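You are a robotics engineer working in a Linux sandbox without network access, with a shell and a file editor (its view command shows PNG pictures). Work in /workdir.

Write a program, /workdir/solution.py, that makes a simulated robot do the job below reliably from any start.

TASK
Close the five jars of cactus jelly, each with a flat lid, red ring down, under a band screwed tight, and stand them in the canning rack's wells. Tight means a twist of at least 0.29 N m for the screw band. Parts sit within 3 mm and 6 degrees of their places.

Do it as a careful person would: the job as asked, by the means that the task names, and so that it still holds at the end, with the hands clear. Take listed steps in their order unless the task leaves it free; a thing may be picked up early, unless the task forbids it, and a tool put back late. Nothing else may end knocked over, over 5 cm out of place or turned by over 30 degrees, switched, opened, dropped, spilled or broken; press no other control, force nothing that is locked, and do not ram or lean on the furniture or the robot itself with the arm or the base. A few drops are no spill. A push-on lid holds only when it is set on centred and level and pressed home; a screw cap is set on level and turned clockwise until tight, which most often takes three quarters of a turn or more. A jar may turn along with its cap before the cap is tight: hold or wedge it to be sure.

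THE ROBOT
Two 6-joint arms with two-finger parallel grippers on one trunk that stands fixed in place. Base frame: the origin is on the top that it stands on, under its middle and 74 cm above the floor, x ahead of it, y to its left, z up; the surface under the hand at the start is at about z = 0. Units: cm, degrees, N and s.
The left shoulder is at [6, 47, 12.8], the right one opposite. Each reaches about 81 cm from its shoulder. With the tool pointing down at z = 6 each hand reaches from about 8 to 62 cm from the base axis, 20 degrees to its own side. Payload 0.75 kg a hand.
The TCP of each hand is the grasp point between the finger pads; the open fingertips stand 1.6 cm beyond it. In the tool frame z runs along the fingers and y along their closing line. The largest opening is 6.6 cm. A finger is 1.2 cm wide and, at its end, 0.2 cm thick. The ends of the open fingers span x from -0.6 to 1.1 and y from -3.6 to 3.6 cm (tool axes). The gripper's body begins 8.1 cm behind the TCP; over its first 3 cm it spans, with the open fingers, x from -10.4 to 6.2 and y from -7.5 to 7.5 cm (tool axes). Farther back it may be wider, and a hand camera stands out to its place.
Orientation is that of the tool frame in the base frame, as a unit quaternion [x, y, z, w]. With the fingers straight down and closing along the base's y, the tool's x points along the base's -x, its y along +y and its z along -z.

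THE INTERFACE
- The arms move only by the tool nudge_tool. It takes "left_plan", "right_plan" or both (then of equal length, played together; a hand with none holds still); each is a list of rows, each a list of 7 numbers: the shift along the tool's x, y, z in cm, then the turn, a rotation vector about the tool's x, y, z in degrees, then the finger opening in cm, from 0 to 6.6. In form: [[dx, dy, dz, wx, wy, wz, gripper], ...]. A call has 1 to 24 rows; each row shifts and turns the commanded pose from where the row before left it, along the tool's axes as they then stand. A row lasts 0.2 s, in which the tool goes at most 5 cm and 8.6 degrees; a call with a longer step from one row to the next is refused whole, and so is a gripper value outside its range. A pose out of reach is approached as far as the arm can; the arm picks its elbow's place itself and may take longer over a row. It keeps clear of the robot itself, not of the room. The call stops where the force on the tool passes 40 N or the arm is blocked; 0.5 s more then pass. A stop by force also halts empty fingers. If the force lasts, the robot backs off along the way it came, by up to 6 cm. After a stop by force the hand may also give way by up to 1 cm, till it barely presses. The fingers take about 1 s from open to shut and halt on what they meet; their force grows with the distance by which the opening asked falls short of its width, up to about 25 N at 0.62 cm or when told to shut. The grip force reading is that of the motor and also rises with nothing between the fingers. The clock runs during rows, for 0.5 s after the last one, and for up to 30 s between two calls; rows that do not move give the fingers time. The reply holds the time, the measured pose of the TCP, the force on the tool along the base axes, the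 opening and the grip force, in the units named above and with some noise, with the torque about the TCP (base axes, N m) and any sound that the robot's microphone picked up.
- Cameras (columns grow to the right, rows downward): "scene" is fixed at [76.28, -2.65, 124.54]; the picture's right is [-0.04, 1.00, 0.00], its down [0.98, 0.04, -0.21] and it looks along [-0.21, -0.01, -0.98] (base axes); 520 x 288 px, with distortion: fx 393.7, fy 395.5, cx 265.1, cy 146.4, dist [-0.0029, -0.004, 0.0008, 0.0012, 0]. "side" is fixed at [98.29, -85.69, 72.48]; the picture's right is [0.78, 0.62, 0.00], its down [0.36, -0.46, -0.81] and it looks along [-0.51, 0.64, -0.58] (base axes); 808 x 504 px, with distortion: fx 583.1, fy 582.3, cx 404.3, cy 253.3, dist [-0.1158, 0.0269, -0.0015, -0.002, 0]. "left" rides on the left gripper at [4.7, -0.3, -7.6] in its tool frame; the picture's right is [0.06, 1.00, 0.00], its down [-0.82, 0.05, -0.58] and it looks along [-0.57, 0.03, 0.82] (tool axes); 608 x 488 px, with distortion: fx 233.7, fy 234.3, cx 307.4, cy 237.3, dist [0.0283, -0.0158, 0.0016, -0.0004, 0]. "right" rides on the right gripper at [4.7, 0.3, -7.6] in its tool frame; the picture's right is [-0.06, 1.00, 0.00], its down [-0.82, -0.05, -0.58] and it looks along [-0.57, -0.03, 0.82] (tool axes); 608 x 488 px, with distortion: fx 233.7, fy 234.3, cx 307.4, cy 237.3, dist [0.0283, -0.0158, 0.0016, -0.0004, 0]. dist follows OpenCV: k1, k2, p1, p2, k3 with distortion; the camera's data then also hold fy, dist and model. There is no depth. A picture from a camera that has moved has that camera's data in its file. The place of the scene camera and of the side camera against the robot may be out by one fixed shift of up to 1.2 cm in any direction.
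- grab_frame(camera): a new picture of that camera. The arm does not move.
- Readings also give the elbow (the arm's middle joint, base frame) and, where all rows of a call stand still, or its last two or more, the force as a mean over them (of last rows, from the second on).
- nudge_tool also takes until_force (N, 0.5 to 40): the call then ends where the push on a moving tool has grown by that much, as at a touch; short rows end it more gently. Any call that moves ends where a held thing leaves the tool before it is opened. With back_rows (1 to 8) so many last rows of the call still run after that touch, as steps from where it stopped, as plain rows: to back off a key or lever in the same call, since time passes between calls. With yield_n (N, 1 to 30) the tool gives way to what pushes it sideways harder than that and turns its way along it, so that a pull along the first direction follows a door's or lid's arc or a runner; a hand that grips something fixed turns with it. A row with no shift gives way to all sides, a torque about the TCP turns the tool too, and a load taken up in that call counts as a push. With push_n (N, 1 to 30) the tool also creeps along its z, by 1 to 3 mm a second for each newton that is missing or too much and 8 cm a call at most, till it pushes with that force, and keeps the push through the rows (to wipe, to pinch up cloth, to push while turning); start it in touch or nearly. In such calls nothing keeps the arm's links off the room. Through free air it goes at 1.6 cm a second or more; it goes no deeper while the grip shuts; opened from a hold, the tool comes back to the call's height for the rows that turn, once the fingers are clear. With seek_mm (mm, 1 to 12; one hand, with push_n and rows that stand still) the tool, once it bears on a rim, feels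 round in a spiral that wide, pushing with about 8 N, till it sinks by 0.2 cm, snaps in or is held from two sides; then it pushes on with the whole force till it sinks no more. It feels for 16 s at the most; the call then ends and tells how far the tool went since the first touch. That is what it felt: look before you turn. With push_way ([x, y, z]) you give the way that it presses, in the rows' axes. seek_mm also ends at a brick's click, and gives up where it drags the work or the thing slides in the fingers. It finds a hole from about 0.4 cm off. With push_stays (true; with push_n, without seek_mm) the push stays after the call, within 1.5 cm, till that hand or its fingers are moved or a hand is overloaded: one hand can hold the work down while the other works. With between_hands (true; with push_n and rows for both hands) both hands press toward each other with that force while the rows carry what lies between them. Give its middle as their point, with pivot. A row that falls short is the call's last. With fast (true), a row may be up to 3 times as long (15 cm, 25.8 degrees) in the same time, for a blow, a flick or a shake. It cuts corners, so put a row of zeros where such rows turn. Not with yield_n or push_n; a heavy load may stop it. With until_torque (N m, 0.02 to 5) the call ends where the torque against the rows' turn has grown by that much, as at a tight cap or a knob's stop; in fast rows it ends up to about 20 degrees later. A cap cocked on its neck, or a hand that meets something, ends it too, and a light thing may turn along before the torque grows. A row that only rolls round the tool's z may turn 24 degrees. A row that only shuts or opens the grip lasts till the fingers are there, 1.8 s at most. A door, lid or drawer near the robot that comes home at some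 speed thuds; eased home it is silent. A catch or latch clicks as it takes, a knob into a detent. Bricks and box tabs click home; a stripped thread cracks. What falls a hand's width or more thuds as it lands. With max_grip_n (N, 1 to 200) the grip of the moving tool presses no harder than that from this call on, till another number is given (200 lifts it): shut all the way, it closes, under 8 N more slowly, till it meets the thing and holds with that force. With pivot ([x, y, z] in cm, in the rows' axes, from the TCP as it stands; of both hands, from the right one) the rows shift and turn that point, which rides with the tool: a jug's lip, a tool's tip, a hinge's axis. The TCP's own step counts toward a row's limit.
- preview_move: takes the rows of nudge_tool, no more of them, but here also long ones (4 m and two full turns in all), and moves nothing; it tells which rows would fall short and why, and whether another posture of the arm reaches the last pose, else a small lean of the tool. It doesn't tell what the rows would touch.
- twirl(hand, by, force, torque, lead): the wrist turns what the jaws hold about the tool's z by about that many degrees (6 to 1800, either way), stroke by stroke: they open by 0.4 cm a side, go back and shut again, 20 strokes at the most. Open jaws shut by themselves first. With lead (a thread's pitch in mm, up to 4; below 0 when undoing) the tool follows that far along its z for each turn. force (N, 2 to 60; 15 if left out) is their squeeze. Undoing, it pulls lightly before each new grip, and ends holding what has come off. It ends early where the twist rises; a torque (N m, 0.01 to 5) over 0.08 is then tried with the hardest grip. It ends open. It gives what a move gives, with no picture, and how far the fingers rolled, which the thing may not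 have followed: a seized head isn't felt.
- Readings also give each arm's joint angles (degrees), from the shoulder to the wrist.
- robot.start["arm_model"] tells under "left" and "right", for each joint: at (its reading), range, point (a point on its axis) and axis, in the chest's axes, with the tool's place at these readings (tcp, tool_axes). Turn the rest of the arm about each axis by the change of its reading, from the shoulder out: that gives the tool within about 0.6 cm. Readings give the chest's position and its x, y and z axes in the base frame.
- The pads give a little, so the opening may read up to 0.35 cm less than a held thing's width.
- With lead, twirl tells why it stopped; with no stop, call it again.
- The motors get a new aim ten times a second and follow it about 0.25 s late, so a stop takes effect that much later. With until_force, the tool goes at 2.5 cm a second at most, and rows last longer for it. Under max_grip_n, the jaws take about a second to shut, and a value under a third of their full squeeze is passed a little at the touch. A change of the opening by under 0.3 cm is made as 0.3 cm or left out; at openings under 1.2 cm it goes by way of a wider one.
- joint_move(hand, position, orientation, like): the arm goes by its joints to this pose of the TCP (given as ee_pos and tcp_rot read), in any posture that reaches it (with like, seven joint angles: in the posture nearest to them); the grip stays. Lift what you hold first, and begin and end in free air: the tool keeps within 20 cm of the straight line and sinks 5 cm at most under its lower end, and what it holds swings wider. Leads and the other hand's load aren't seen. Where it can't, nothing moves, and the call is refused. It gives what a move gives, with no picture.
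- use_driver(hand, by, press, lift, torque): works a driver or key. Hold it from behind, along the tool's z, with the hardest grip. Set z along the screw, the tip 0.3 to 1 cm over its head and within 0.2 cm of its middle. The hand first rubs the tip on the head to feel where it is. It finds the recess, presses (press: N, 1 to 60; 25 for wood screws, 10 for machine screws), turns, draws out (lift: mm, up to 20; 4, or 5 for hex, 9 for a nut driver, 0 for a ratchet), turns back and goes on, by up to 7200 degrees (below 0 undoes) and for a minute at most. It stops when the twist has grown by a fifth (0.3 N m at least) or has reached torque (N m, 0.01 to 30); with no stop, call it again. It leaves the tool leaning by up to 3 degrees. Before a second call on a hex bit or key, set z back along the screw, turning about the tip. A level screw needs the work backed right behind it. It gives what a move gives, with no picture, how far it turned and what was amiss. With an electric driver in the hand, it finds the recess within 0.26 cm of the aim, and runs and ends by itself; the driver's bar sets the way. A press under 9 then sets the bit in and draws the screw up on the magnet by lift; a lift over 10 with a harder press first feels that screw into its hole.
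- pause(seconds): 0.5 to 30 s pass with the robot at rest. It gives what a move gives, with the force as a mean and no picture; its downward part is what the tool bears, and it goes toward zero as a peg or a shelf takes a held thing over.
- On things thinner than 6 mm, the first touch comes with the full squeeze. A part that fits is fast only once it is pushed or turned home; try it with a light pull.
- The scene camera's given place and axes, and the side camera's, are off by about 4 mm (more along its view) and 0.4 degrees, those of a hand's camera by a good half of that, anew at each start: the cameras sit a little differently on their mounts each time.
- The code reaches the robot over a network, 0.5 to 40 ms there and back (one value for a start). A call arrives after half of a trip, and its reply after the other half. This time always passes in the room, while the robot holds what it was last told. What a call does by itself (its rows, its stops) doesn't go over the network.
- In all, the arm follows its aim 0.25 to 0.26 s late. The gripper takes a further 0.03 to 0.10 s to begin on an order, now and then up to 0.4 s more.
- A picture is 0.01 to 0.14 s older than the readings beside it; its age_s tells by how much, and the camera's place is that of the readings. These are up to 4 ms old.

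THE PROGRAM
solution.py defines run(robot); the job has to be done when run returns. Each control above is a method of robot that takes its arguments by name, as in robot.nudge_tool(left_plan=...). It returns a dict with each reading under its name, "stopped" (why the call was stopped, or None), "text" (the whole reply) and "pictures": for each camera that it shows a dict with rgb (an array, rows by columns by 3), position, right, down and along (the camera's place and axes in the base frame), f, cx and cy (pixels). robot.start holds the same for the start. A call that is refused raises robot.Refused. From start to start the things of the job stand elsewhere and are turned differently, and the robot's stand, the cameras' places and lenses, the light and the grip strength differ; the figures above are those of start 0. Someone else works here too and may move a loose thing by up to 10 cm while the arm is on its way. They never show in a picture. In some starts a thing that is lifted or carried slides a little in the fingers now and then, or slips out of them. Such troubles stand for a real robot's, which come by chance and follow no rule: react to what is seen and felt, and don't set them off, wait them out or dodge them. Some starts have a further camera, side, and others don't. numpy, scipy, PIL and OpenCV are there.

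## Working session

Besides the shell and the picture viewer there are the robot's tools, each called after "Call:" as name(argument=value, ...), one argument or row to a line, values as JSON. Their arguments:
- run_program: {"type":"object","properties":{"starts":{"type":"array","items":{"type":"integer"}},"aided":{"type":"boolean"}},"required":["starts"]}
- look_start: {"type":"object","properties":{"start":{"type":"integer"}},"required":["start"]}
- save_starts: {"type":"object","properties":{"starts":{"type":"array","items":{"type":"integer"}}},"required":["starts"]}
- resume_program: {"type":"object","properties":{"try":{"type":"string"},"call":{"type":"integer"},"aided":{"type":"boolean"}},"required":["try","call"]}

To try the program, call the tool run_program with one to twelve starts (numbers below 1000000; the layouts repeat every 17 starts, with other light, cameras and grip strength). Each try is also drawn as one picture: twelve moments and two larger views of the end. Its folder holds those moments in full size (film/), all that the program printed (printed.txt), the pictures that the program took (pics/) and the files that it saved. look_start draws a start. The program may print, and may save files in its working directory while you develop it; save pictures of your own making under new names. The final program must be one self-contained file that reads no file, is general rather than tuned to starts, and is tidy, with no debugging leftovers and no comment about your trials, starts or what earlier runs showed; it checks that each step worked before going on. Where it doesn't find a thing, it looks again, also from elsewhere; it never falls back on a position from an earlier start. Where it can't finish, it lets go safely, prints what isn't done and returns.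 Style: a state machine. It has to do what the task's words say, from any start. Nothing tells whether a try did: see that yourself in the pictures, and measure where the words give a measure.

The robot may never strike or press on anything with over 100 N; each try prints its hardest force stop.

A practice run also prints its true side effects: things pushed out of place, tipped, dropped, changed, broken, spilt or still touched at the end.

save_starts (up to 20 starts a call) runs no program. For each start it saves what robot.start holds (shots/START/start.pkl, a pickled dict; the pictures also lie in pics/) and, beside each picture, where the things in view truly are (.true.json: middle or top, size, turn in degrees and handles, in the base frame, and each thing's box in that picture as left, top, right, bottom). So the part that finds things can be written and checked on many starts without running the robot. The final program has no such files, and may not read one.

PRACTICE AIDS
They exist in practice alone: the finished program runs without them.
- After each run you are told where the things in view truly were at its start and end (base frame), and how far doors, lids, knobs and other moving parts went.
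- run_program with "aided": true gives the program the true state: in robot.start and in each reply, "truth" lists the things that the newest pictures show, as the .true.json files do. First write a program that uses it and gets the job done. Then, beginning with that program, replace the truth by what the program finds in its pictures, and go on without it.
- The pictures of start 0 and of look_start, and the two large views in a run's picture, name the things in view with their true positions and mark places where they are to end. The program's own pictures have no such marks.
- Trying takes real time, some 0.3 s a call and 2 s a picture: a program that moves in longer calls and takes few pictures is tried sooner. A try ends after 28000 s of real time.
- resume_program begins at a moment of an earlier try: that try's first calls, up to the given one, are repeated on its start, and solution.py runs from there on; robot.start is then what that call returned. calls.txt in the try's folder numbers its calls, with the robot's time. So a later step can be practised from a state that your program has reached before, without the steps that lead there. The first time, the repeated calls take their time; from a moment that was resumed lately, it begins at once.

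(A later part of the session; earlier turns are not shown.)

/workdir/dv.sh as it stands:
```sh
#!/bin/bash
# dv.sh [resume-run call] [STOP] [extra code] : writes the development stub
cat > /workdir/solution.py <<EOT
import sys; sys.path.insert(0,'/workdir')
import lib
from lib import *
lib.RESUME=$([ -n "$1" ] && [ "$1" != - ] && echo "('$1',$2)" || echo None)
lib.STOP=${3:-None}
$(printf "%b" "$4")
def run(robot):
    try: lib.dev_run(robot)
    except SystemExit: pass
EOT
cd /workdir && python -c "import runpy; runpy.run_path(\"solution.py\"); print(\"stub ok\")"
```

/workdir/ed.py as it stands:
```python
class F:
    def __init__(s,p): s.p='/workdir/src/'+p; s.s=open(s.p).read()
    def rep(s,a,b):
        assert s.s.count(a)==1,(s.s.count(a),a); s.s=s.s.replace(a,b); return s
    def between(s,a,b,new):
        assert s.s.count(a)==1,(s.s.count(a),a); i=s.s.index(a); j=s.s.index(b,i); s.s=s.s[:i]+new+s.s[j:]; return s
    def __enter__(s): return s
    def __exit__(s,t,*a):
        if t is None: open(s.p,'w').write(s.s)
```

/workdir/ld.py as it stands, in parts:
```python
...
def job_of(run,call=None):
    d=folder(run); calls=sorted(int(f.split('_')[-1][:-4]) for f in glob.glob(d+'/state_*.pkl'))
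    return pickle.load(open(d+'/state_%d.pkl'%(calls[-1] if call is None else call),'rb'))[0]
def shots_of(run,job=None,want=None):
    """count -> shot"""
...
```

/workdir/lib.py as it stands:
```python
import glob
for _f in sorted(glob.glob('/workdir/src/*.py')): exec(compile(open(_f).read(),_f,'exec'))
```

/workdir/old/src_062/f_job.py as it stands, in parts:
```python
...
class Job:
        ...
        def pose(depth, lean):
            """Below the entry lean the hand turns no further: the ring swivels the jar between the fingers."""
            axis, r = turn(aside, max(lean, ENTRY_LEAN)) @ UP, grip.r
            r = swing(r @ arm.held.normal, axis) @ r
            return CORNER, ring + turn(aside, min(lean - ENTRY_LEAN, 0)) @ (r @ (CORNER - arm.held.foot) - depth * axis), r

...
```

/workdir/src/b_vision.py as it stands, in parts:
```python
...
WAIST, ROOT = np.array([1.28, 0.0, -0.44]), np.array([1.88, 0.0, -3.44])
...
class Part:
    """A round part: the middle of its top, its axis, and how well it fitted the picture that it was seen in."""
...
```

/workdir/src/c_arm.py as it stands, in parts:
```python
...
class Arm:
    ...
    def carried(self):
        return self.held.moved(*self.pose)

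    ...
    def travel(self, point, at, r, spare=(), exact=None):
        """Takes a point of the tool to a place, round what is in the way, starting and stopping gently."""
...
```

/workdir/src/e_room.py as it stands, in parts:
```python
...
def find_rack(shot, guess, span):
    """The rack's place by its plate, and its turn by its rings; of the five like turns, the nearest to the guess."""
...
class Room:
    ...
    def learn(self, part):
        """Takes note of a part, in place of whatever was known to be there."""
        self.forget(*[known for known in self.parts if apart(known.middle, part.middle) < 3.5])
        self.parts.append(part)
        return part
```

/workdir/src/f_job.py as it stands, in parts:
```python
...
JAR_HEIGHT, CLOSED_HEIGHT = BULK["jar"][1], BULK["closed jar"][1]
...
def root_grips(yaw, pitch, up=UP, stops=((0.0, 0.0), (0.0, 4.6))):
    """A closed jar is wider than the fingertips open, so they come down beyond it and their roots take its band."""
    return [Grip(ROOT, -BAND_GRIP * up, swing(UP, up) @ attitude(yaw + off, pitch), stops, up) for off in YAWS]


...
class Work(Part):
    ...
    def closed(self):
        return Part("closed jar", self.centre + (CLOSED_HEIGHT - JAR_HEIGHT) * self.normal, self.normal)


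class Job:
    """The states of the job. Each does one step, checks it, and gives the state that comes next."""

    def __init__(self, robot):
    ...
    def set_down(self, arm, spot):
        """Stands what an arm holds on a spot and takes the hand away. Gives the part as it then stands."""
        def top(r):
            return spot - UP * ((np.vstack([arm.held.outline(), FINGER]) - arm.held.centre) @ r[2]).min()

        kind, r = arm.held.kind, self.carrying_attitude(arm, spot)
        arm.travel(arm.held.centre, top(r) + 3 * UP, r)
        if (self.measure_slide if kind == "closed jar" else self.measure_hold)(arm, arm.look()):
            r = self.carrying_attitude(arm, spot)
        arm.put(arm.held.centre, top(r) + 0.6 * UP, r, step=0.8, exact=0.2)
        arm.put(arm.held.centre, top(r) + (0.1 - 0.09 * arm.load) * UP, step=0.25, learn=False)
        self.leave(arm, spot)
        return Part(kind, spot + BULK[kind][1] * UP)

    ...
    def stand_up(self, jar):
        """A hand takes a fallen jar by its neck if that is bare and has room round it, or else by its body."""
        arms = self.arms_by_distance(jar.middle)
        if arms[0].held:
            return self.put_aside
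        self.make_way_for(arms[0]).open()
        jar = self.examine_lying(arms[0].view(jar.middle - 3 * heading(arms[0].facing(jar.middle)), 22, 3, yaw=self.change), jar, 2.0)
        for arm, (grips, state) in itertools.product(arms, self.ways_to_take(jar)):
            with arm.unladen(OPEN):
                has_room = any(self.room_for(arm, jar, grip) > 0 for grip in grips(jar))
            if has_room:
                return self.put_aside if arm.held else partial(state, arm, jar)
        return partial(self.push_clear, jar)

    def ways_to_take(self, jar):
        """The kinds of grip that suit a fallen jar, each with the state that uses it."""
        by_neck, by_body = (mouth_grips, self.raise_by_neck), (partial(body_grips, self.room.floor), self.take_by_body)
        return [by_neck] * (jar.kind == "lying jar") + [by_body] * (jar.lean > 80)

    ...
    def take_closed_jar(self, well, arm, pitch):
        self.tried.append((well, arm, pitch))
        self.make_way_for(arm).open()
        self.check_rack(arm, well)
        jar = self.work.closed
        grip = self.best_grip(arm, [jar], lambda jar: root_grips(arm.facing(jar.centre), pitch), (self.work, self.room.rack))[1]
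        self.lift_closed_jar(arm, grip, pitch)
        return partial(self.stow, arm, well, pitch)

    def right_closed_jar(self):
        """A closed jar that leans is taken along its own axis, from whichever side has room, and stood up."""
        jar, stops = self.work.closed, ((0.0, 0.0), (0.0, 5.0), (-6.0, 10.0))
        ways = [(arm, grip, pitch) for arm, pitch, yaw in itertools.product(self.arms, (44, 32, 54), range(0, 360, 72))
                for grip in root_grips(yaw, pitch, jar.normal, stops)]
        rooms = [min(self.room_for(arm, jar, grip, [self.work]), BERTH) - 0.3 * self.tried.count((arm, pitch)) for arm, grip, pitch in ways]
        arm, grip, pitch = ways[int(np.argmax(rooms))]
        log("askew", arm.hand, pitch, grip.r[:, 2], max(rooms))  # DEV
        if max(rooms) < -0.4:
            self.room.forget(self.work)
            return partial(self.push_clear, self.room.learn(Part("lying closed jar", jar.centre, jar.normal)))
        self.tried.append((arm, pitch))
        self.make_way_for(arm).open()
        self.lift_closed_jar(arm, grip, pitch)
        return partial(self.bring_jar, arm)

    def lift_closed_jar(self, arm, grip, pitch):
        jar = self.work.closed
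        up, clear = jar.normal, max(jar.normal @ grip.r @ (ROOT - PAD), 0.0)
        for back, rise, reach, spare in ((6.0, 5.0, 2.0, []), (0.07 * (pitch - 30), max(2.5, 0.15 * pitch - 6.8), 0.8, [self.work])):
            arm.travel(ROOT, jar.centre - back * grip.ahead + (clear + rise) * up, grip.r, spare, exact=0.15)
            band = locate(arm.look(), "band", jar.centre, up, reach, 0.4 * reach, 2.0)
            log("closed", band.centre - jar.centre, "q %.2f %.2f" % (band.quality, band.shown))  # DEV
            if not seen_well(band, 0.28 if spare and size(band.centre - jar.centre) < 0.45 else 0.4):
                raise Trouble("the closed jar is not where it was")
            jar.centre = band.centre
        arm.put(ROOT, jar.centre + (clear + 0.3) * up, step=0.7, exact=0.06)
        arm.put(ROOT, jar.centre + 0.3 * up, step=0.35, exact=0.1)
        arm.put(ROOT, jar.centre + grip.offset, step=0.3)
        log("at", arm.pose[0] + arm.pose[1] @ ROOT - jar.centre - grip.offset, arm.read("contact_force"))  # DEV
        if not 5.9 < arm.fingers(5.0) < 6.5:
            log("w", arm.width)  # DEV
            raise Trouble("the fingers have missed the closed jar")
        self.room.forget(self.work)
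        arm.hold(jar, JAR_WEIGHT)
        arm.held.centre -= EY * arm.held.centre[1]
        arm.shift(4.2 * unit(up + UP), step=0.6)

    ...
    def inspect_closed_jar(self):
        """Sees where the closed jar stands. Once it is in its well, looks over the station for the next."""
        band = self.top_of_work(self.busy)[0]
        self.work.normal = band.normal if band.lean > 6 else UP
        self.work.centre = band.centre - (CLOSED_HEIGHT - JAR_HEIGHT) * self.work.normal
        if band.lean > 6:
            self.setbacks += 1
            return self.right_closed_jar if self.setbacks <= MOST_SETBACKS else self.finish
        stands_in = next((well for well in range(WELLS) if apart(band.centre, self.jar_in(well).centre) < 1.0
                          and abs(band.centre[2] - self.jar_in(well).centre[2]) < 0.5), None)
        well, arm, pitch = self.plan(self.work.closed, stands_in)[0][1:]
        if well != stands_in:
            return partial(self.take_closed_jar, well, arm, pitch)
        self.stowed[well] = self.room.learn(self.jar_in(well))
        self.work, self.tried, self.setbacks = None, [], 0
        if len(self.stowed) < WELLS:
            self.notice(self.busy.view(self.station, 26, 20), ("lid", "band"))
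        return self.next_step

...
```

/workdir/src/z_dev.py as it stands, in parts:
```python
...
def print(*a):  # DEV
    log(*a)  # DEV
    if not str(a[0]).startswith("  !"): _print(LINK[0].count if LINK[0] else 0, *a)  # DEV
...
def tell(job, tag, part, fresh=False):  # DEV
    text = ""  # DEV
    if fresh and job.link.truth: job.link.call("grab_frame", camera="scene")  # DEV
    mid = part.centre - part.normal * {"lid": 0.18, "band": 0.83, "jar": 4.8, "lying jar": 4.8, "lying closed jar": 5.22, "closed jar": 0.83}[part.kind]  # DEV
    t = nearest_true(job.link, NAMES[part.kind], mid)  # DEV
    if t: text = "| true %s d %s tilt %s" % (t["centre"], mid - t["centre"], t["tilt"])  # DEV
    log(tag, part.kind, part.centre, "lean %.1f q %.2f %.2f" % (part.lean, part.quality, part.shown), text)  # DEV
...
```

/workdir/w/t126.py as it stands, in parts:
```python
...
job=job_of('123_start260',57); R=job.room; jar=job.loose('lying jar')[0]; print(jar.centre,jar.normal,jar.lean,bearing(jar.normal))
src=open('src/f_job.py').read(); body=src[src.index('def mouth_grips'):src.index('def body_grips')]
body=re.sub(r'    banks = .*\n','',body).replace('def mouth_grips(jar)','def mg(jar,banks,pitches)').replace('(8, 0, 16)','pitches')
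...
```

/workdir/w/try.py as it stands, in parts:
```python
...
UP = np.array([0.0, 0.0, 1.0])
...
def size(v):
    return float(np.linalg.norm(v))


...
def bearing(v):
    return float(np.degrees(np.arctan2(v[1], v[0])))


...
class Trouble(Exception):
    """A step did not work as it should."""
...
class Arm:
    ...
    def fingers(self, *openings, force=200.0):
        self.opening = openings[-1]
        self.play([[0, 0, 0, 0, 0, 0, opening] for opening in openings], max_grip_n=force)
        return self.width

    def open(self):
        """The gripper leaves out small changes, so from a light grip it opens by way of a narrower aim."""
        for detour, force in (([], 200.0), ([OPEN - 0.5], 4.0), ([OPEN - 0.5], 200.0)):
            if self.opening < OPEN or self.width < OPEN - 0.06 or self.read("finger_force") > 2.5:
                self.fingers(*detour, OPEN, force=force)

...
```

```bash
cd /workdir && python - <<'E'
from ed import F
with F('f_job.py') as f:
    f.rep('''        for arm, (grips, state) in itertools.product(arms, self.ways_to_take(jar)):
''','''        if jar.kind == "lying closed jar" and jar.lean < 80:
            self.work.closed = jar
            self.room.learn(self.work)
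            return self.right_closed_jar
        for arm, (grips, state) in itertools.product(arms, self.ways_to_take(jar)):
''')
    f.rep('''        return Part("closed jar", self.centre + (CLOSED_HEIGHT - JAR_HEIGHT) * self.normal, self.normal)
''','''        return Part("closed jar", self.centre + (CLOSED_HEIGHT - JAR_HEIGHT) * self.normal, self.normal)

    @closed.setter
    def closed(self, top):
        self.centre, self.normal, self.lost = top.centre - (CLOSED_HEIGHT - JAR_HEIGHT) * top.normal, top.normal, False
''')
    f.rep('''        self.work.normal = band.normal if band.lean > 6 else UP
        self.work.centre = band.centre - (CLOSED_HEIGHT - JAR_HEIGHT) * self.work.normal
''','''        self.work.closed = band if band.lean > 6 else Part("band", band.centre)
''')
    f.rep('''for grip in root_grips(yaw, pitch, jar.normal, stops)]''','''for grip in root_grips(bearing(jar.normal) + yaw, pitch, jar.normal, stops)]''')
    f.rep('''        self.lift_closed_jar(arm, grip, pitch)
        return partial(self.bring_jar, arm)
''','''        self.lift_closed_jar(arm, grip, pitch)
        tell(self, "lifted", arm.carried, True); log("lean", arm.carried.lean, arm.width)  # DEV
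        return partial(self.bring_jar, arm)
''')
    f.rep('''        arm.travel(arm.held.centre, top(r) + 3 * UP, r)
''','''        arm.travel(arm.held.centre, top(r) + 3 * UP, r)
        if kind == "closed jar": tell(self, "carried", arm.carried, True)  # DEV
''')
E
./dv.sh 130_start272 596 "lambda job,name: name in ('take_jar','finish','push_clear') or len(job.stowed)>1"; sed -n '596,612p' runs/130_start272/calls.txt; grep -n "def travel" -A52 src/c_arm.py; grep -n "    def route" -A60 src/c_arm.py
```

```text
stub ok
596 939.3 s grab_frame
597 943.0 s nudge_tool
598 943.0 s grab_frame
599 946.7 s nudge_tool
600 946.7 s grab_frame
601 950.4 s nudge_tool
602 950.5 s grab_frame
603 954.5 s nudge_tool
604 958.6 s nudge_tool
605 958.7 s grab_frame
606 966.7 s nudge_tool
607 970.7 s nudge_tool
608 970.7 s grab_frame
609 979.5 s nudge_tool
610 981.7 s nudge_tool
611 982.4 s nudge_tool
612 984.9 s nudge_tool
379:    def travel(self, point, at, r, spare=(), exact=None):
380-        """Takes a point of the tool to a place, round what is in the way, starting and stopping gently."""
381-        goal = self.posture(point, at, r)
382-        if goal is None:
383-            raise Trouble(f"the {self.hand} hand does not reach {at.round()}")
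384-        if self.astray:
385-            self.astray = False
386-            self.link.call("joint_move", hand=self.hand, position=self.read("ee_pos").tolist(),
387-                           orientation=self.read("tcp_rot").tolist(), like=self.read("joint angles").tolist())
388-            self.restart()
389-        corners = self.route(self.q, goal, spare)
390-        for a, b in zip(corners, corners[1:]):
391-            count = self.stages(a, b, 2.0 if self.load else 3.5)
392-            stops = np.linspace(a, b, int(np.ceil(count / 19)) + 1)
393-            for first, last in zip(stops, stops[1:]):
394-                speeds = np.r_[0.3, 0.7, np.ones(int(np.ceil(count / (len(stops) - 1))) - 1), 0.6, 0.25]
395-                self.track(first + np.outer(np.cumsum(speeds) / speeds.sum(), last - first))
396-        self.aim, self.anchor = (at - r @ point, r), point
397-        if exact:
398-            self.settle(point, exact)
399-
400-    def try_view(self, place, distance, pitch, roll=0.0, yaw=0.0, study_fingers=False):
401-        """A picture of a place from this distance; the hand leans and turns otherwise where it must."""
402-        aside = np.copysign(0.5 * distance + 1.5, -self.held.centre[1] - 1) if self.held else 0.0
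403-        point = np.array([4.7 - 0.14 * distance, aside, 0.99 * distance - 7.6])
404-        for off, more in itertools.product((0, 20, -20), (0, 7, 14, -7, 21, 28, -14, 35, 42, -21)):
405-            r = attitude(self.facing(place) + yaw + off, pitch + more, roll)
406-            if self.room_at(self.posture(point, place, r)) > 0.5 * BERTH:
407-                with suppress(NoWay):
408-                    self.travel(point, place, r)
409-                    shot = self.look(study_fingers)
410-                    if self.held:
411-                        shot.hide(self.carried.outline(), 4)
412-                    return shot
413-
414-    def view(self, place, *pose, **options):
415-        shot = self.try_view(place, *pose, **options)
416-        if not shot:
417-            raise Trouble(f"the {self.hand} camera gets no view of {place.round()}")
418-        return shot
419-
420-    def park(self):
421-        """Draws the hand back above the arm's own side of the top."""
422-        at = at_height(self.shoulder, 24.0) + 30.0 * EX
423-        if size(self.pose[0] - at) > 5:
424-            self.travel(PAD, at, attitude(0.0, 15.0))
425-
426-    def fingers(self, *openings, force=200.0):
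427-        self.opening = openings[-1]
428-        self.play([[0, 0, 0, 0, 0, 0, opening] for opening in openings], max_grip_n=force)
429-        return self.width
430-
431-    def open(self):
359:    def route(self, start, goal, spare):
360-        """The lowest way between two postures that has room, as the postures at its corners. Glass goes round rather than over."""
361-        routes = []
362-        for level, around in [(0.0, False), (4.0, False), (6.2, False), *[(6.2, True)] * bool(self.load),
363-                              *((level, False) for level in (9.0, 12.2, 13.2, 17.0, 22.0, 29.0))]:
364-            ends = [self.raised(start, level), self.raised(goal, level)]
365-            corners = [start, *(around and self.detour(*ends, spare) or ends), goal]
366-            gaps = np.array([self.room_at(q, spare) for a, b in zip(corners, corners[1:]) for q in self.between(a, b)])
367-            steps = 0.3 * np.arange(len(gaps)) - 0.3
368-            wanted = np.minimum(LOW_BERTH - 0.1 if self.load else BERTH, np.minimum(gaps[0] + steps, gaps[-1] + steps[::-1]) - 0.1 * around)
369-            routes.append((np.min(gaps - wanted), corners))
370-            if routes[-1][0] >= 0:
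371-                break
372-        spare_room, corners = max(routes, key=lambda route: route[0])
373-        if self.load: log("route", level, around, len(corners), "%.2f" % spare_room)  # DEV
374-        if spare_room < 0: print("  ! tight route", self.hand, round(spare_room, 2))  # DEV
375-        if spare_room < -BERTH:
376-            raise NoWay(f"there is no free way for the {self.hand} arm")
377-        return corners
378-
379-    def travel(self, point, at, r, spare=(), exact=None):
380-        """Takes a point of the tool to a place, round what is in the way, starting and stopping gently."""
381-        goal = self.posture(point, at, r)
382-        if goal is None:
383-            raise Trouble(f"the {self.hand} hand does not reach {at.round()}")
384-        if self.astray:
385-            self.astray = False
386-            self.link.call("joint_move", hand=self.hand, position=self.read("ee_pos").tolist(),
387-                           orientation=self.read("tcp_rot").tolist(), like=self.read("joint angles").tolist())
388-            self.restart()
389-        corners = self.route(self.q, goal, spare)
390-        for a, b in zip(corners, corners[1:]):
391-            count = self.stages(a, b, 2.0 if self.load else 3.5)
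392-            stops = np.linspace(a, b, int(np.ceil(count / 19)) + 1)
393-            for first, last in zip(stops, stops[1:]):
394-                speeds = np.r_[0.3, 0.7, np.ones(int(np.ceil(count / (len(stops) - 1))) - 1), 0.6, 0.25]
395-                self.track(first + np.outer(np.cumsum(speeds) / speeds.sum(), last - first))
396-        self.aim, self.anchor = (at - r @ point, r), point
397-        if exact:
398-            self.settle(point, exact)
399-
400-    def try_view(self, place, distance, pitch, roll=0.0, yaw=0.0, study_fingers=False):
401-        """A picture of a place from this distance; the hand leans and turns otherwise where it must."""
402-        aside = np.copysign(0.5 * distance + 1.5, -self.held.centre[1] - 1) if self.held else 0.0
403-        point = np.array([4.7 - 0.14 * distance, aside, 0.99 * distance - 7.6])
404-        for off, more in itertools.product((0, 20, -20), (0, 7, 14, -7, 21, 28, -14, 35, 42, -21)):
405-            r = attitude(self.facing(place) + yaw + off, pitch + more, roll)
406-            if self.room_at(self.posture(point, place, r)) > 0.5 * BERTH:
407-                with suppress(NoWay):
408-                    self.travel(point, place, r)
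409-                    shot = self.look(study_fingers)
410-                    if self.held:
411-                        shot.hide(self.carried.outline(), 4)
412-                    return shot
413-
414-    def view(self, place, *pose, **options):
415-        shot = self.try_view(place, *pose, **options)
416-        if not shot:
417-            raise Trouble(f"the {self.hand} camera gets no view of {place.round()}")
418-        return shot
419-
```

Call:
resume_program(
  try="130_start272",
  call=605,
  aided=true,
)

```text
start 272: the program ran to its end; ended at 1337 s after 161 calls; force stops 0; side effects: cj lid0 on the floor; cj band0 on the floor; cj jar2 broken; picture: runs/131_start272/film.png
truly, at the start (base frame, cm): canning rack middle [45.5, -4.0, 1.9], turned 92.0 degrees; jelly jar middle [60.8, -47.2, 5.8], turned -63.0 degrees; flat lid middle [59.2, 17.0, 2.4], turned 89.0 degrees; jelly jar middle [55.9, -27.6, 5.8], turned 163.0 degrees; flat lid middle [59.3, 27.4, 2.4], turned 89.0 degrees; jelly jar middle [45.8, -31.3, 5.8], turned 0.0 degrees; flat lid middle [59.4, 37.8, 2.4], turned 89.0 degrees; jelly jar middle [32.1, -56.2, 3.4], turned 2.0 degrees; flat lid middle [59.5, 48.2, 2.4], turned 89.0 degrees; jelly jar middle [35.0, -34.8, 5.8], turned -8.0 degrees; flat lid middle [48.2, 22.3, 2.4], turned 89.0 degrees; screw band middle [37.2, 17.2, 1.8], turned 89.0 degrees; screw band middle [35.6, 28.2, 1.8], turned -80.0 degrees; screw band middle [37.4, 38.0, 1.8], turned 89.0 degrees; screw band middle [32.9, 51.1, 1.5], turned 91.0 degrees; screw band middle [48.5, 44.2, 1.8], turned 45.0 degrees
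truly, at the end (base frame, cm): canning rack middle [47.2, -5.9, 1.9], turned 90.0 degrees; jelly jar middle [60.8, -47.2, 5.8], turned -63.0 degrees; flat lid middle [83.3, 24.5, -73.6], turned 105.0 degrees; jelly jar middle [55.9, -27.6, 5.8], turned 163.0 degrees; flat lid middle [59.3, 27.4, 2.4], turned 89.0 degrees; jelly jar middle [1278.7, -1585.6, -6073.7], turned -152.0 degrees; flat lid middle [59.4, 37.8, 2.4], turned 89.0 degrees; jelly jar middle [32.1, -56.2, 3.4], turned 2.0 degrees; flat lid middle [59.5, 48.2, 2.4], turned 89.0 degrees; jelly jar middle [54.0, -10.8, 5.6], turned -4.0 degrees; flat lid middle [53.9, -10.8, 10.4], turned 5.0 degrees; screw band middle [83.3, 24.5, -73.2], turned -180.0 degrees; screw band middle [54.0, -10.8, 10.0], turned 105.0 degrees; screw band middle [37.4, 38.0, 1.8], turned 89.0 degrees; screw band middle [32.9, 51.1, 1.5], turned 91.0 degrees; screw band middle [48.5, 44.2, 1.8], turned 45.0 degrees
616 Trouble: stopped in row 7 (left hand): the held thing left the tool
663 Trouble: the fallen jar is not where it was
679 Trouble: the fallen jar is not where it was
724 Trouble: the jar in work is not found
741 Trouble: the fallen jar is not where it was
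```

```bash
cd /workdir && cp w/clean_126.py solution.py; cat runs/131_start272/log.txt | cut -c1-220 | head -130
```

```text
596 == stand_up t 959 real 67
599 lying lying closed jar [46.73  5.7   8.99] lean 69.9 q 0.47 1.00 | true [50.9, 2.1, 6.6] d [-0.54  0.3   0.6 ] tilt 70
599 == right_closed_jar t 967 real 73
599 askew left 32 [ 0.45 -0.41 -0.79] -0.1761939163008208
603 closed [ 0.46 -0.42 -0.41] q 0.64 1.00
605 closed [ 0.05 -0.05 -0.07] q 0.77 0.61
612 at [ 0.25 -0.22  1.03] [-10.7  11.5  10.5]
615 lifted closed jar [45.05  7.31 10.12] lean 67.4 q 0.00 0.00 | true [47.7, 4.9, 9.6] d [-2.09  1.9   0.2 ] tilt 67
615 lean 67.39918160407848 6.38
615 == bring_jar t 993 real 103
615 route 6.2 False 4 0.30
616   ! stop 616 ['left_ee_pos: [44.84, 8.13, 10.04]', 'left_contact_force: [-1.0, 2.5, -0.1]', 'left_gripper_width: 4.96', 'left_elbow: [17.09, 35.61, 38.89]', "left joints allow a turn about the tool's z of: [0.0, -340
616 Trouble: stopped in row 7 (left hand): the held thing left the tool
616 == regroup t 996 real 110
618 == next_step t 999 real 115
618 == find_work t 999 real 115
621 look left [46.16  6.78  4.  ] None
625 look right [ 54.27 -29.3    3.4 ] None
628 look left [46.16  6.78  4.  ] None
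630 look left [42.  0.  4.] None
632 look left [42. 18.  4.] None
634 look left [62. 18.  4.] None
636 look left [22.  0.  4.] None
640 look left [22. 18.  4.] None
642 look left [42. 36.  4.] None
644 look left [62. 36.  4.] None
646 look left [42. 54.  4.] None
648 look left [62. 54.  4.] None
651 look right [42.  0.  4.] None
653 look right [22.  0.  4.] None
655 look right [ 42. -18.   4.] None
657 look right [ 62. -18.   4.] None
659 look right [ 22. -18.   4.] None
661 look right [ 42. -36.   4.] None
661 found lying closed jar [ 62.85 -25.92   4.5 ] lean 90.0 q 0.44 0.73 | true [55.9, -27.6, 5.8] d [ 1.87  0.49 -1.3 ] tilt 0
661 == stand_up t 1088 real 207
663 lying lying closed jar [ 60.45 -26.64   4.5 ] lean 90.0 q 0.14 1.00 | true [55.9, -27.6, 5.8] d [-0.55 -0.12 -1.3 ] tilt 0
663 Trouble: the fallen jar is not where it was
663 == regroup t 1095 real 212
663 == next_step t 1095 real 212
663 == find_work t 1095 real 212
665 look right [ 57.98 -27.07   4.  ] None
669 look right [ 54.27 -29.3    3.4 ] None
671 look right [ 57.98 -27.07   4.  ] None
673 look right [ 62. -36.   4.] None
675 look right [ 62. -18.   4.] None
677 look right [ 42. -36.   4.] None
677 found lying closed jar [ 58.38 -26.76   7.61] lean 89.4 q 0.49 0.77 | true [55.9, -27.6, 5.8] d [-2.36 -1.11  1.75] tilt 0
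677 == stand_up t 1133 real 264
679 lying lying closed jar [ 59.27 -25.49   6.06] lean 89.8 q 0.22 1.00 | true [55.9, -27.6, 5.8] d [-1.2  -0.42  0.24] tilt 0
679 Trouble: the fallen jar is not where it was
679 == regroup t 1139 real 269
679 == next_step t 1139 real 269
679 == find_work t 1139 real 269
681 look right [ 53.73 -28.63   4.  ] None
685 look right [ 54.27 -29.3    3.4 ] None
687 look right [ 53.73 -28.63   4.  ] None
689 look right [ 62. -36.   4.] None
691 look right [ 62. -18.   4.] None
693 look right [ 42. -36.   4.] None
695 look right [ 42. -18.   4.] None
697 look right [ 62. -54.   4.] None
699 look right [ 42. -54.   4.] None
701 look right [42.  0.  4.] None
703 look right [ 22. -18.   4.] None
705 look right [22.  0.  4.] None
708 look left [42.  0.  4.] None
710 look left [22.  0.  4.] None
712 look left [62. 18.  4.] None
714 look left [42. 18.  4.] None
716 look left [22. 18.  4.] None
718 look left [62. 36.  4.] None
720 look left [42. 36.  4.] None
722 look left [62. 54.  4.] None
724 look left [42. 54.  4.] None
724 Trouble: the jar in work is not found
724 == regroup t 1239 real 379
724 == next_step t 1239 real 379
724 == find_work t 1239 real 379
727 look right [ 53.73 -28.63   4.  ] None
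731 look right [ 54.27 -29.3    3.4 ] None
733 look right [ 53.73 -28.63   4.  ] None
735 look right [ 62. -36.   4.] None
737 look right [ 62. -18.   4.] None
739 look right [ 42. -36.   4.] None
739 found lying closed jar [ 62.9  -25.39   4.5 ] lean 90.0 q 0.48 0.81 | true [55.9, -27.6, 5.8] d [ 2.01  0.67 -1.3 ] tilt 0
739 == stand_up t 1283 real 440
741 lying lying closed jar [ 62.77 -24.45   4.5 ] lean 90.0 q 0.12 1.00 | true [55.9, -27.6, 5.8] d [ 1.94  1.44 -1.3 ] tilt 0
741 Trouble: the fallen jar is not where it was
741 == regroup t 1290 real 446
741 == next_step t 1290 real 446
741 == find_work t 1290 real 446
743 look right [ 58.11 -26.86   4.  ] None
747 look right [ 54.27 -29.3    3.4 ] None
749 look right [ 58.11 -26.86   4.  ] None
751 look right [ 62. -18.   4.] None
753 look right [ 62. -36.   4.] None
755 look right [ 42. -18.   4.] None
755 found lying closed jar [ 61.04 -29.96   5.18] lean 95.1 q 0.53 0.72 | true [55.9, -27.6, 5.8] d [ 0.39 -0.25 -0.16] tilt 0
755 == stand_up t 1331 real 504
757 lying lying closed jar [ 61.73 -27.2    0.69] lean 112.5 q 0.34 1.00 | true [55.9, -27.6, 5.8] d [ 1.05  1.07 -3.12] tilt 0
757 == push_clear t 1337 real 509
```

View /workdir/runs/131_start272/film.png

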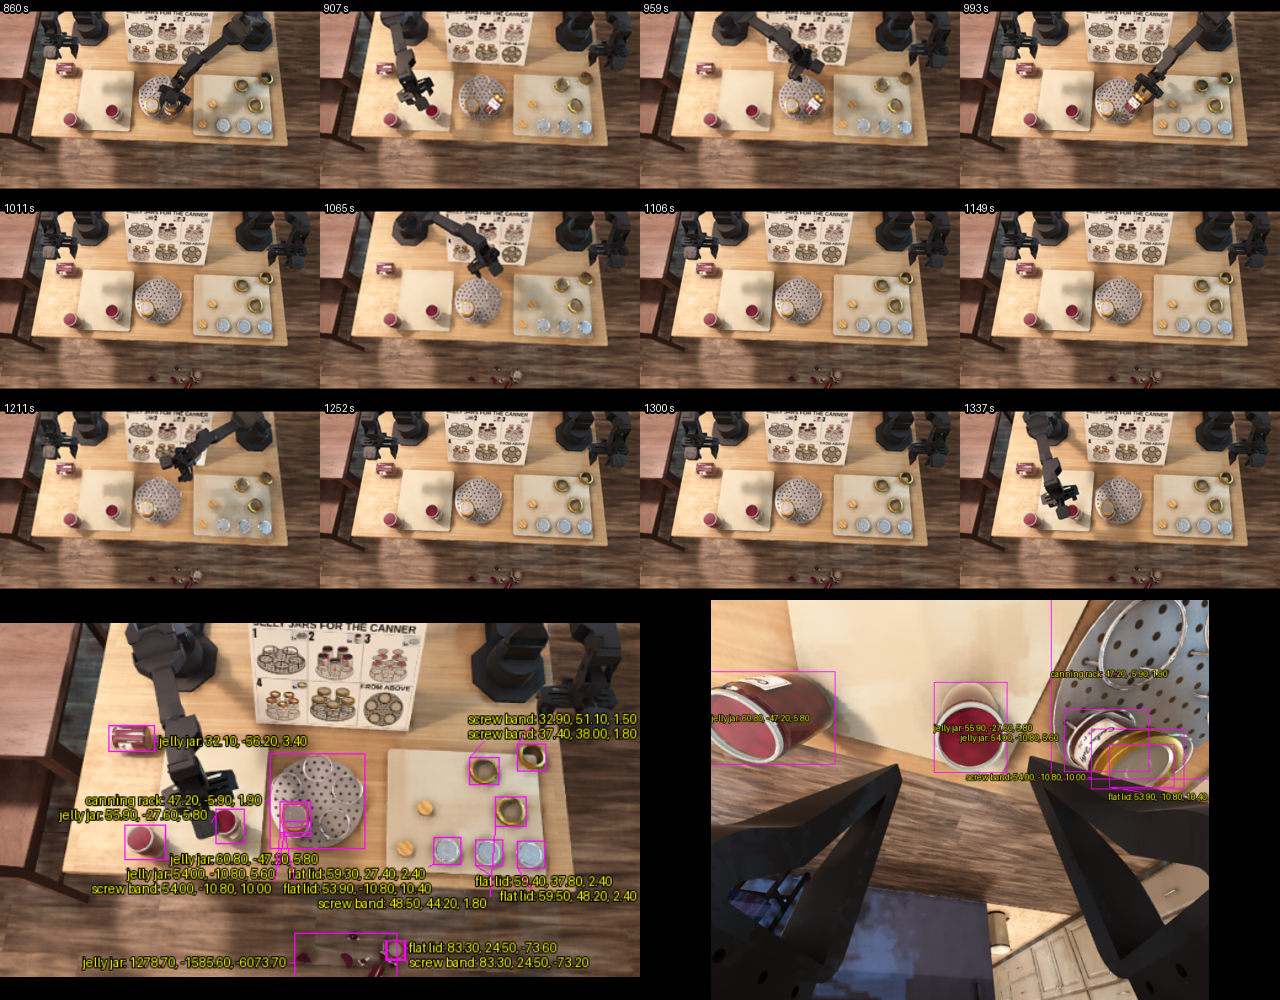

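```bash
cd /workdir && python - <<'E'
from ed import F
with F('f_job.py') as f:
    f.rep('''        if jar.kind == "lying closed jar" and jar.lean < 80:
            self.work.closed = jar
            self.room.learn(self.work)
            return self.right_closed_jar
''','')
    f.rep('''
    @closed.setter
    def closed(self, top):
        self.centre, self.normal, self.lost = top.centre - (CLOSED_HEIGHT - JAR_HEIGHT) * top.normal, top.normal, False
''','')
    f.rep('''        self.work.closed = band if band.lean > 6 else Part("band", band.centre)
''','''        self.work.normal = band.normal if band.lean > 6 else UP
        self.work.centre = band.centre - (CLOSED_HEIGHT - JAR_HEIGHT) * self.work.normal
''')
    f.rep('''root_grips(bearing(jar.normal) + yaw, pitch, jar.normal, stops)]''','''root_grips(yaw, pitch, jar.normal, stops)]''')
E
python - <<'E'
import glob,re,numpy as np
rows=[]
for f in sorted(glob.glob('/workdir/runs/*/log.txt')):
    if int(f.split('/')[-2][:3])<95: continue
    prev=''
    for l in open(f):
        if re.match(r'\d+ at ',l) and re.match(r'\d+ closed ',prev):
            v=[np.array(x.split(),float) for x in re.findall(r'\[([^\]]*)\]',l)]
            rows.append((np.linalg.norm(v[0]),f.split('/')[-2],l.strip()))
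        prev=l
rows.sort(); print(len(rows), np.percentile([r[0] for r in rows],[50,90,97]))
for r in rows[-12:]: print(r)
E
```

```text
170 [0.13527547 0.24128707 0.3648429 ]
(np.float64(0.26267851073127396), '109_start245', '282 at [ 0.2  -0.01  0.17] [ 0.8 -1.3  2.8]')
(np.float64(0.2641968962724582), '109_start243', '785 at [-0.17 -0.03 -0.2 ] [-1.3 -1.3  1.9]')
(np.float64(0.2792848008753788), '095_start223', '263 at [-0.02  0.1   0.26] [-0.8  0.3  2.7]')
(np.float64(0.2824889378365107), '128_start272', '981 at [-0.1   0.13 -0.23] [ 1.3 -0.5  3.4]')
(np.float64(0.3001666203960727), '109_start241', '848 at [0.06 0.09 0.28] [1.  1.2 3.8]')
(np.float64(0.3541186241925155), '109_start247', '449 at [ 0.07 -0.26  0.23] [-0.3 -2.5  2.7]')
(np.float64(0.36565010597564446), '095_start232', '468 at [-0.13  0.12  0.32] [3.  4.4 2.9]')
(np.float64(0.3668787265568828), '095_start232', '696 at [-0.05  0.05 -0.36] [1.6 2.7 4.7]')
(np.float64(0.36851051545376556), '109_start247', '712 at [ 0.06 -0.19 -0.31] [0.6 0.5 2.1]')
(np.float64(0.4224926034855522), '109_start249', '1260 at [-0.1   0.02 -0.41] [-0.3  1.1  2.7]')
(np.float64(0.440908153700972), '109_start249', '1006 at [0.12 0.06 0.42] [2.7 1.  2.6]')
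(np.float64(1.0824971131601229), '131_start272', '612 at [ 0.25 -0.22  1.03] [-10.7  11.5  10.5]')
```

View /workdir/runs/126_start272/film.png

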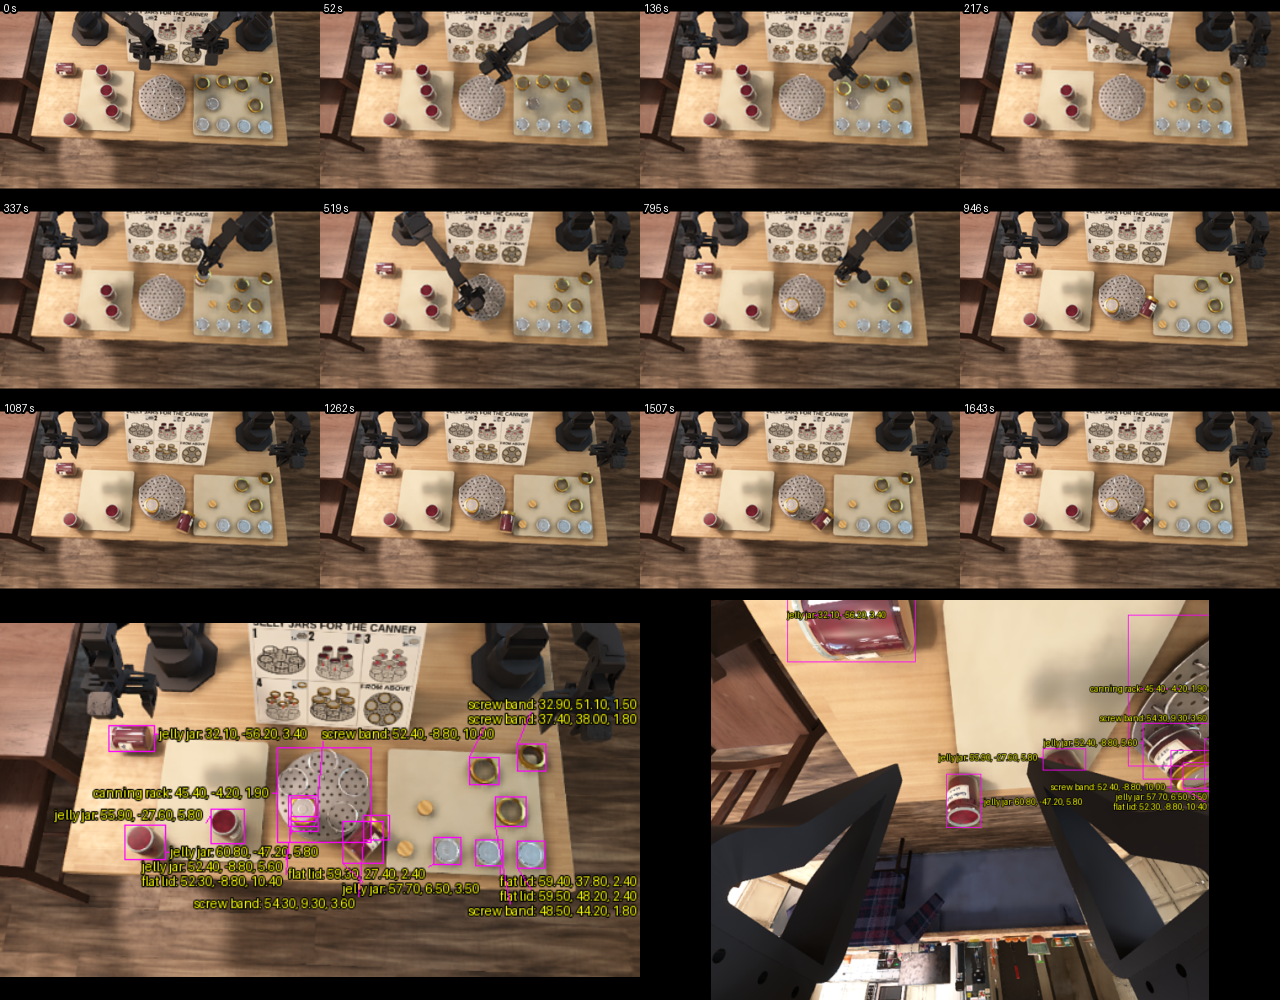

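```bash
cd /workdir && grep -n "def find_rack" -B28 -A32 src/d_find.py; grep -n "def rack_in" -A22 src/e_room.py; grep -n "def refit" -A22 src/e_room.py; grep -n "def withdraw" -A22 src/c_arm.py;  grep -n "def release" -A16 src/c_arm.py
```

```text
137:    def rack_in(self, scene):
138-        scene.origin, scene.axes = self.scene_pose
139-        return fit_outline(scene, "rack", (50, -5, 0), (20, 20, 0))
140-
141-    def floor(self, point):
142-        """The height of the surface under a point."""
143-        if max(self.mat.inside(point, MAT_SIZE), self.board.inside(point, BOARD_SIZE)) > 0:
144-            return MAT_TOP
145-        return RACK_FLOOR if apart(point, self.rack.origin) < RACK_RADIUS else 0.0
146-
147-    def support(self, top):
148-        """The height of what a jar with this top stands on: the surface under it, or the rack's rings."""
149-        perched = apart(top, self.rack.origin) < RACK_RADIUS and top[2] > WELL_HEIGHT + BULK["jar"][1] - 0.8
150-        return WELL_HEIGHT + 0.2 if perched else self.floor(top)
151-
152-    def overhang(self, part):
153-        """How far a part reaches beyond the mat and the board, where the top may end."""
154-        brink = max(self.mat.origin[0] + MAT_SIZE[0] / 2, self.board.origin[0] + BOARD_SIZE[0] / 2)
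155-        return max(part.middle[0] + BULK[part.kind][0] - brink, 0.0)
156-
157-    def card_distance(self, points):
158-        half = np.array([*CARD_SIZE, 1.0]) / 2
159-        return beyond(np.abs(self.card.local(points) @ turn(EY, 90 - CARD_LEAN) + half * [1, 0, 1]) - half).min()
125:    def refit(self, scene):
126-        """Finds the mat and the board again. What lies on one that has been shifted has gone along with it."""
127-        for name, extent in (("mat", MAT_SIZE), ("board", BOARD_SIZE)):
128-            before = getattr(self, name)
129-            now = fit_outline(scene, name, (*before.origin[:2], before.yaw), (4, 4, 9))
130-            log("refit", name, now.origin - before.origin, now.yaw - before.yaw, now.quality, before.quality)  # DEV
131-            if apart(now.origin, before.origin) + 0.4 * abs(now.yaw - before.yaw) > 0.7:
132-                for part in self.parts:
133-                    if before.inside(part.middle, extent) > 0:
134-                        part.centre = now.world(before.local(part.centre))
135-                setattr(self, name, now)
136-
137-    def rack_in(self, scene):
138-        scene.origin, scene.axes = self.scene_pose
139-        return fit_outline(scene, "rack", (50, -5, 0), (20, 20, 0))
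140-
141-    def floor(self, point):
142-        """The height of the surface under a point."""
143-        if max(self.mat.inside(point, MAT_SIZE), self.board.inside(point, BOARD_SIZE)) > 0:
144-            return MAT_TOP
145-        return RACK_FLOOR if apart(point, self.rack.origin) < RACK_RADIUS else 0.0
146-
147-    def support(self, top):
444:    def withdraw(self):
445-        """Lifts the hand off whatever it was at."""
446-        p, r = self.aim = self.pose
447-        if not self.held:
448-            self.let_go(OPEN if self.opening > 3 else 2.6)
449-        if p[2] < 15 or self.room_at(self.q) < 1:
450-            ways = [[(p + r @ WAIST + 4.5 * UP, turn(r[:, 1], -more) @ r)] for more in (0, 5, 10)]
451-            way = max(ways, key=lambda way: min(self.room_along(WAIST, way, [self.room.rack, *self.room.parts]), 0.8))
452-            with suppress(Trouble):
453-                self.put(WAIST, *way[0], step=0.7, learn=False)
454-
455-    def release(self):
456-        """The last resort: what is held is lowered till it touches, and let go."""
457-        with suppress(Trouble):
458-            if self.held:
459-                down = 2.0 * self.pose[1][2]
460-                self.play([[*-down, 0, 0, 0, self.opening]] * int(self.pose[0][2] / 2), until_force=15.0)
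461-        with suppress(Trouble):
462-            self.let_go(OPEN if self.opening > 3 else 2.6)
463-            self.play([[0, 0, -2.0, 0, 0, 0, self.opening]] * 3)
464-
465-    def look(self, study_fingers=False):
466-        """A picture of the hand camera, placed in the true frame."""
455:    def release(self):
456-        """The last resort: what is held is lowered till it touches, and let go."""
457-        with suppress(Trouble):
458-            if self.held:
459-                down = 2.0 * self.pose[1][2]
460-                self.play([[*-down, 0, 0, 0, self.opening]] * int(self.pose[0][2] / 2), until_force=15.0)
461-        with suppress(Trouble):
462-            self.let_go(OPEN if self.opening > 3 else 2.6)
463-            self.play([[0, 0, -2.0, 0, 0, 0, self.opening]] * 3)
464-
465-    def look(self, study_fingers=False):
466-        """A picture of the hand camera, placed in the true frame."""
467-        shot = Shot(self.link.call("grab_frame", camera=self.hand)["pictures"][self.hand])
468-        p, r = self.model.chain(self.q)[:2]
469-        shot.move(-r.T @ p, r.T)
470-        shot.q = self.q
471-        if study_fingers:
```

```bash
cd /workdir && grep -n "def find_rack" -B34 -A26 src/e_room.py src/b_vision.py | cut -d- -f2- | cut -c1-200; cat > w/rk.py <<'E'
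from ld import *
import lib
job=job_of('130_start272',596)
print('before',job.room.rack.origin,job.room.rack.yaw)
for c,sh in shots_of('130_start272',job,lambda c,h: c>596).items():
    if size(sh.origin-job.room.rack.origin)<42:
        try:
            r=find_rack(sh,job.room.rack,6.0); print(c,sh.hand,sh.origin,r.origin,'%.1f'%r.yaw)
        except Trouble as e: print(c,sh.hand,sh.origin,e)
E
OFF=9 PYTHONPATH=/workdir:$PYTHONPATH timeout 500 python w/rk.py
```

```text
38-    if name == "rack":
39-        return RACK_RADIUS * spokes(UP, 48) + RACK_FLOOR * UP, spokes(UP, 48)
40-    if name == "card":
41-        points, outward = frame_outline(*CARD_SIZE)
42-        lean, low = turn(EY, 90 - CARD_LEAN), points[:, 0] > -0.15 * CARD_SIZE[0]
43-        return (points[low] - CARD_SIZE[0] / 2 * EX) @ lean.T, outward[low] @ lean.T
44-    points, outward = frame_outline(*(MAT_SIZE if name == "mat" else BOARD_SIZE))
45-    return points + MAT_TOP * UP, outward
46-
47-
48-def fit_outline(shot, name, middle, spans):
49-    """Finds a pale fixture on the wooden top, by the step in colour round it; spans are x, y and turn."""
50-    points, outward = outline(name)
51-    r, g, b = np.moveaxis(cv2.GaussianBlur(shot.image, (0, 0), 0.8), 2, 0)
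52-    warmth = np.where((r + g + b > 130) & (shot.clear > 0), (r - b + 2 * (r - g)) / (r + g + b + 30), np.nan)
53-    best, spans = np.array(middle, float), np.array(spans, float)
54-    for step in (1.2, 0.4, 0.15):
55-        steps = np.array([step, step, 2.5 * step])
56-        xs, ys, yaws = (at + gap * np.arange(-(span // gap), span // gap + 1) for at, span, gap in zip(best, spans, steps))
57-        places, found = np.array(list(itertools.product(xs, ys, [0.0])))[:, None], []
58-        for yaw in yaws:
59-            inner, outer = (shot.pick(warmth, shot.project(places + (points + side * (0.3 + step / 2) * outward) @ turn(UP, yaw).T))
60-                            for side in (-1, 1))
61-            score = np.mean(np.tanh(np.nan_to_num(outer - inner) / 0.05), 1)
62-            found.append((score.max(), *places[score.argmax(), 0, :2], yaw))
63-        quality, *best = max(found)
64-        spans = np.minimum(spans, 1.5 * steps)
65-    return Spot(*best, quality)
66-
67-
68-def wells_of(rack):
69-    return [rack.world(WELL_CIRCLE * heading(72.0 * k) + WELL_HEIGHT * UP) for k in range(WELLS)]
70-
71-
src/e_room.py:72:def find_rack(shot, guess, span):
73-    """The rack's place by its plate, and its turn by its rings; of the five like turns, the nearest to the guess."""
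74-    x, y = fit_outline(shot, "rack", (*guess.origin[:2], 0.0), (span, span, 0.0)).origin[:2]
75-    shifts = np.array(list(itertools.product(range(-6, 7, 2), repeat=2)))
76-
77-    def rings_show(rack):
78-        drawn = [edge_pixels(shot, edge, well, UP, 40)[1:3] for well in wells_of(rack) for edge in EDGES["well"]]
79-        pixels, outward = np.concatenate(drawn, axis=1)
80-        strength = np.maximum(shot.edge_strength(pixels[:, None] + shifts, outward, GREY, 0, 1.4), 0)
81-        return np.sum(shot.shows(pixels[:, None] + shifts) * strength / (strength + 4), 0).max()
82-
83-    return max((Spot(x, y, guess.yaw + yaw) for yaw in np.arange(-36, 36, 1.5)), key=rings_show)
84-
85-
86-def wells_in(shot, rack, numbers=range(WELLS)):
87-    """The rings that a picture shows well, by their numbers."""
88-    seen = {k: locate(shot, "well", wells_of(rack)[k], UP, 0.8, 0.5, 1.0) for k in numbers}
89-    return {k: well for k, well in seen.items() if well.quality > 0.38 and well.shown > 0.5}
90-
91-
92-def rack_through(centres, weights, guess):
93-    """The rack whose wells lie nearest to these centres; a single well leaves its turn as guessed."""
94-    numbers = list(centres)
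95-    given = np.array([centres[k][:2] for k in numbers])
96-
97-    def misfit(x):
98-        gaps = (np.array(wells_of(Spot(*x)))[numbers, :2] - given) * np.array(weights)[:, None]
before [45.51 -4.08  0.  ] -33.91352234163344
599 left [39.56  8.77 27.79] [45.11 -3.68  0.  ] -33.9
611 left [41.75  9.14 27.49] [46.16 -4.33  0.  ] -35.4
615 right [ 48.24 -33.1   27.43] [45.56 -4.23  0.  ] -35.4
618 left [41.93  9.3  27.52] [46.01 -4.08  0.  ] -35.4
620 left [34.33  5.95 27.18] [ 44.56 -10.08   0.  ] -0.9
622 left [35.66 21.16 28.21] [45.26 -3.78  0.  ] -35.4
624 left [49.87 21.43 25.8 ] [44.81 -2.78  0.  ] -5.4
626 left [18.13  5.75 28.22] [45.26 -3.98  0.  ] -29.4
639 right [37.66 -9.16 26.68] [45.41 -3.88  0.  ] -35.4
643 left [40.15  8.81 27.79] [45.56 -4.28  0.  ] -35.4
655 right [ 46.82 -12.13  25.52] [43.61 -7.68  0.  ] -6.9
657 right [ 45.66 -14.25  24.87] [44.31 -7.83  0.  ] -0.9
671 right [ 46.58 -13.61  25.44] [49.91 -5.13  0.  ] -48.9
675 right [ 48.13 -33.08  27.35] [48.21 -7.08  0.  ] -48.9
677 right [37.57 -8.95 26.41] [47.66 -7.33  0.  ] -50.4
679 right [ 52.1  -26.13  25.37] [43.66 -7.98  0.  ] -62.4
681 right [ 48.48 -19.03  22.26] [40.46 -1.93  0.  ] -39.9
683 right [ 45.97 -21.05  32.98] [44.71 -8.88  0.  ] -54.9
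686 right [ 46.19 -17.46  27.25] [44.81 -8.88  0.  ] -56.4
690 right [ 47.09 -30.09  27.4 ] [49.26 -5.53  0.  ] -57.9
692 right [ 46.66 -16.26  22.51] [41.26 -4.88  0.  ] -27.9
694 right [ 43.84 -18.04  32.87] [50.96 -6.48  0.  ] -42.9
697 right [ 47.7  -22.08  26.85] [52.01 -1.98  0.  ] -66.9
699 right [ 49.35 -19.81  22.19] [48.71 -6.48  0.  ] -44.4
701 right [ 46.33 -21.73  33.25] [44.71 -8.88  0.  ] -54.9
704 right [ 43.66 -15.84  26.57] [52.01 -5.93  0.  ] -41.4
708 right [ 47.13 -28.93  27.28] [48.71 -6.88  0.  ] -66.9
710 right [ 46.38 -15.14  22.38] [42.31 -5.68  0.  ] -15.9
712 right [ 43.21 -17.1   33.21] [49.51 -6.73  0.  ] -36.9
715 right [ 46.75 -18.17  27.28] [48.71 -6.73  0.  ] -38.4
719 right [ 47.54 -31.7   27.23] [45.71 -7.03  0.  ] -60.9
721 right [ 47.26 -18.51  22.51] [39.26 -8.63  0.  ] -20.4
723 right [ 44.71 -20.13  32.94] [50.71 -5.78  0.  ] -45.9
726 right [ 46.81 -18.73  27.82] [44.76 -9.03  0.  ] -57.9
730 right [ 47.38 -31.6   27.37] [40.61  1.47  0.  ] -20.4
732 right [ 47.36 -18.25  22.37] [44.31 -7.43  0.  ] -3.9
734 right [ 44.73 -19.9   33.11] [50.71 -5.93  0.  ] -45.9
737 right [ 47.35 -19.3   27.44] [44.71 -9.03  0.  ] -56.4
741 right [ 48.05 -33.02  27.44] [48.31 -7.03  0.  ] -48.9
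743 right [ 47.59 -19.46  27.46] [48.41 -6.83  0.  ] -47.4
745 right [ 51.92 -25.98  25.04] [47.91 -7.53  0.  ] -53.4
747 right [ 48.33 -19.03  22.18] [40.51 -1.13  0.  ] -15.9
749 right [ 45.87 -21.1   33.03] [51.76 -3.68  0.  ] -65.4
```

```bash
cd /workdir && python - <<'E'
from ed import F
with F('f_job.py') as f:
    f.rep('''        if not 5.9 < arm.fingers(5.0) < 6.5:
''','''        if size(arm.pose[0] + arm.pose[1] @ ROOT - jar.centre - grip.offset) > 0.7:
            raise Trouble("the fingers do not get round the closed jar")
        if not 5.9 < arm.fingers(5.0) < 6.5:
''')
E
./dv.sh 128_start272 542 "lambda job,name: name in ('next_step','recover','regroup','take_closed_jar','right_closed_jar')" "def edit(job):\n    job.link.call('pause', seconds=0.5)\n    for a in job.arms: a.restart()\n    n = attitude(0,44)[2]\n    job.left.held = Part('closed jar', ROOT+1.7*n, n)\n    return partial(job.stow, job.left, 1, 44.0)\nlib.EDIT=edit"
```

```text
stub ok
```

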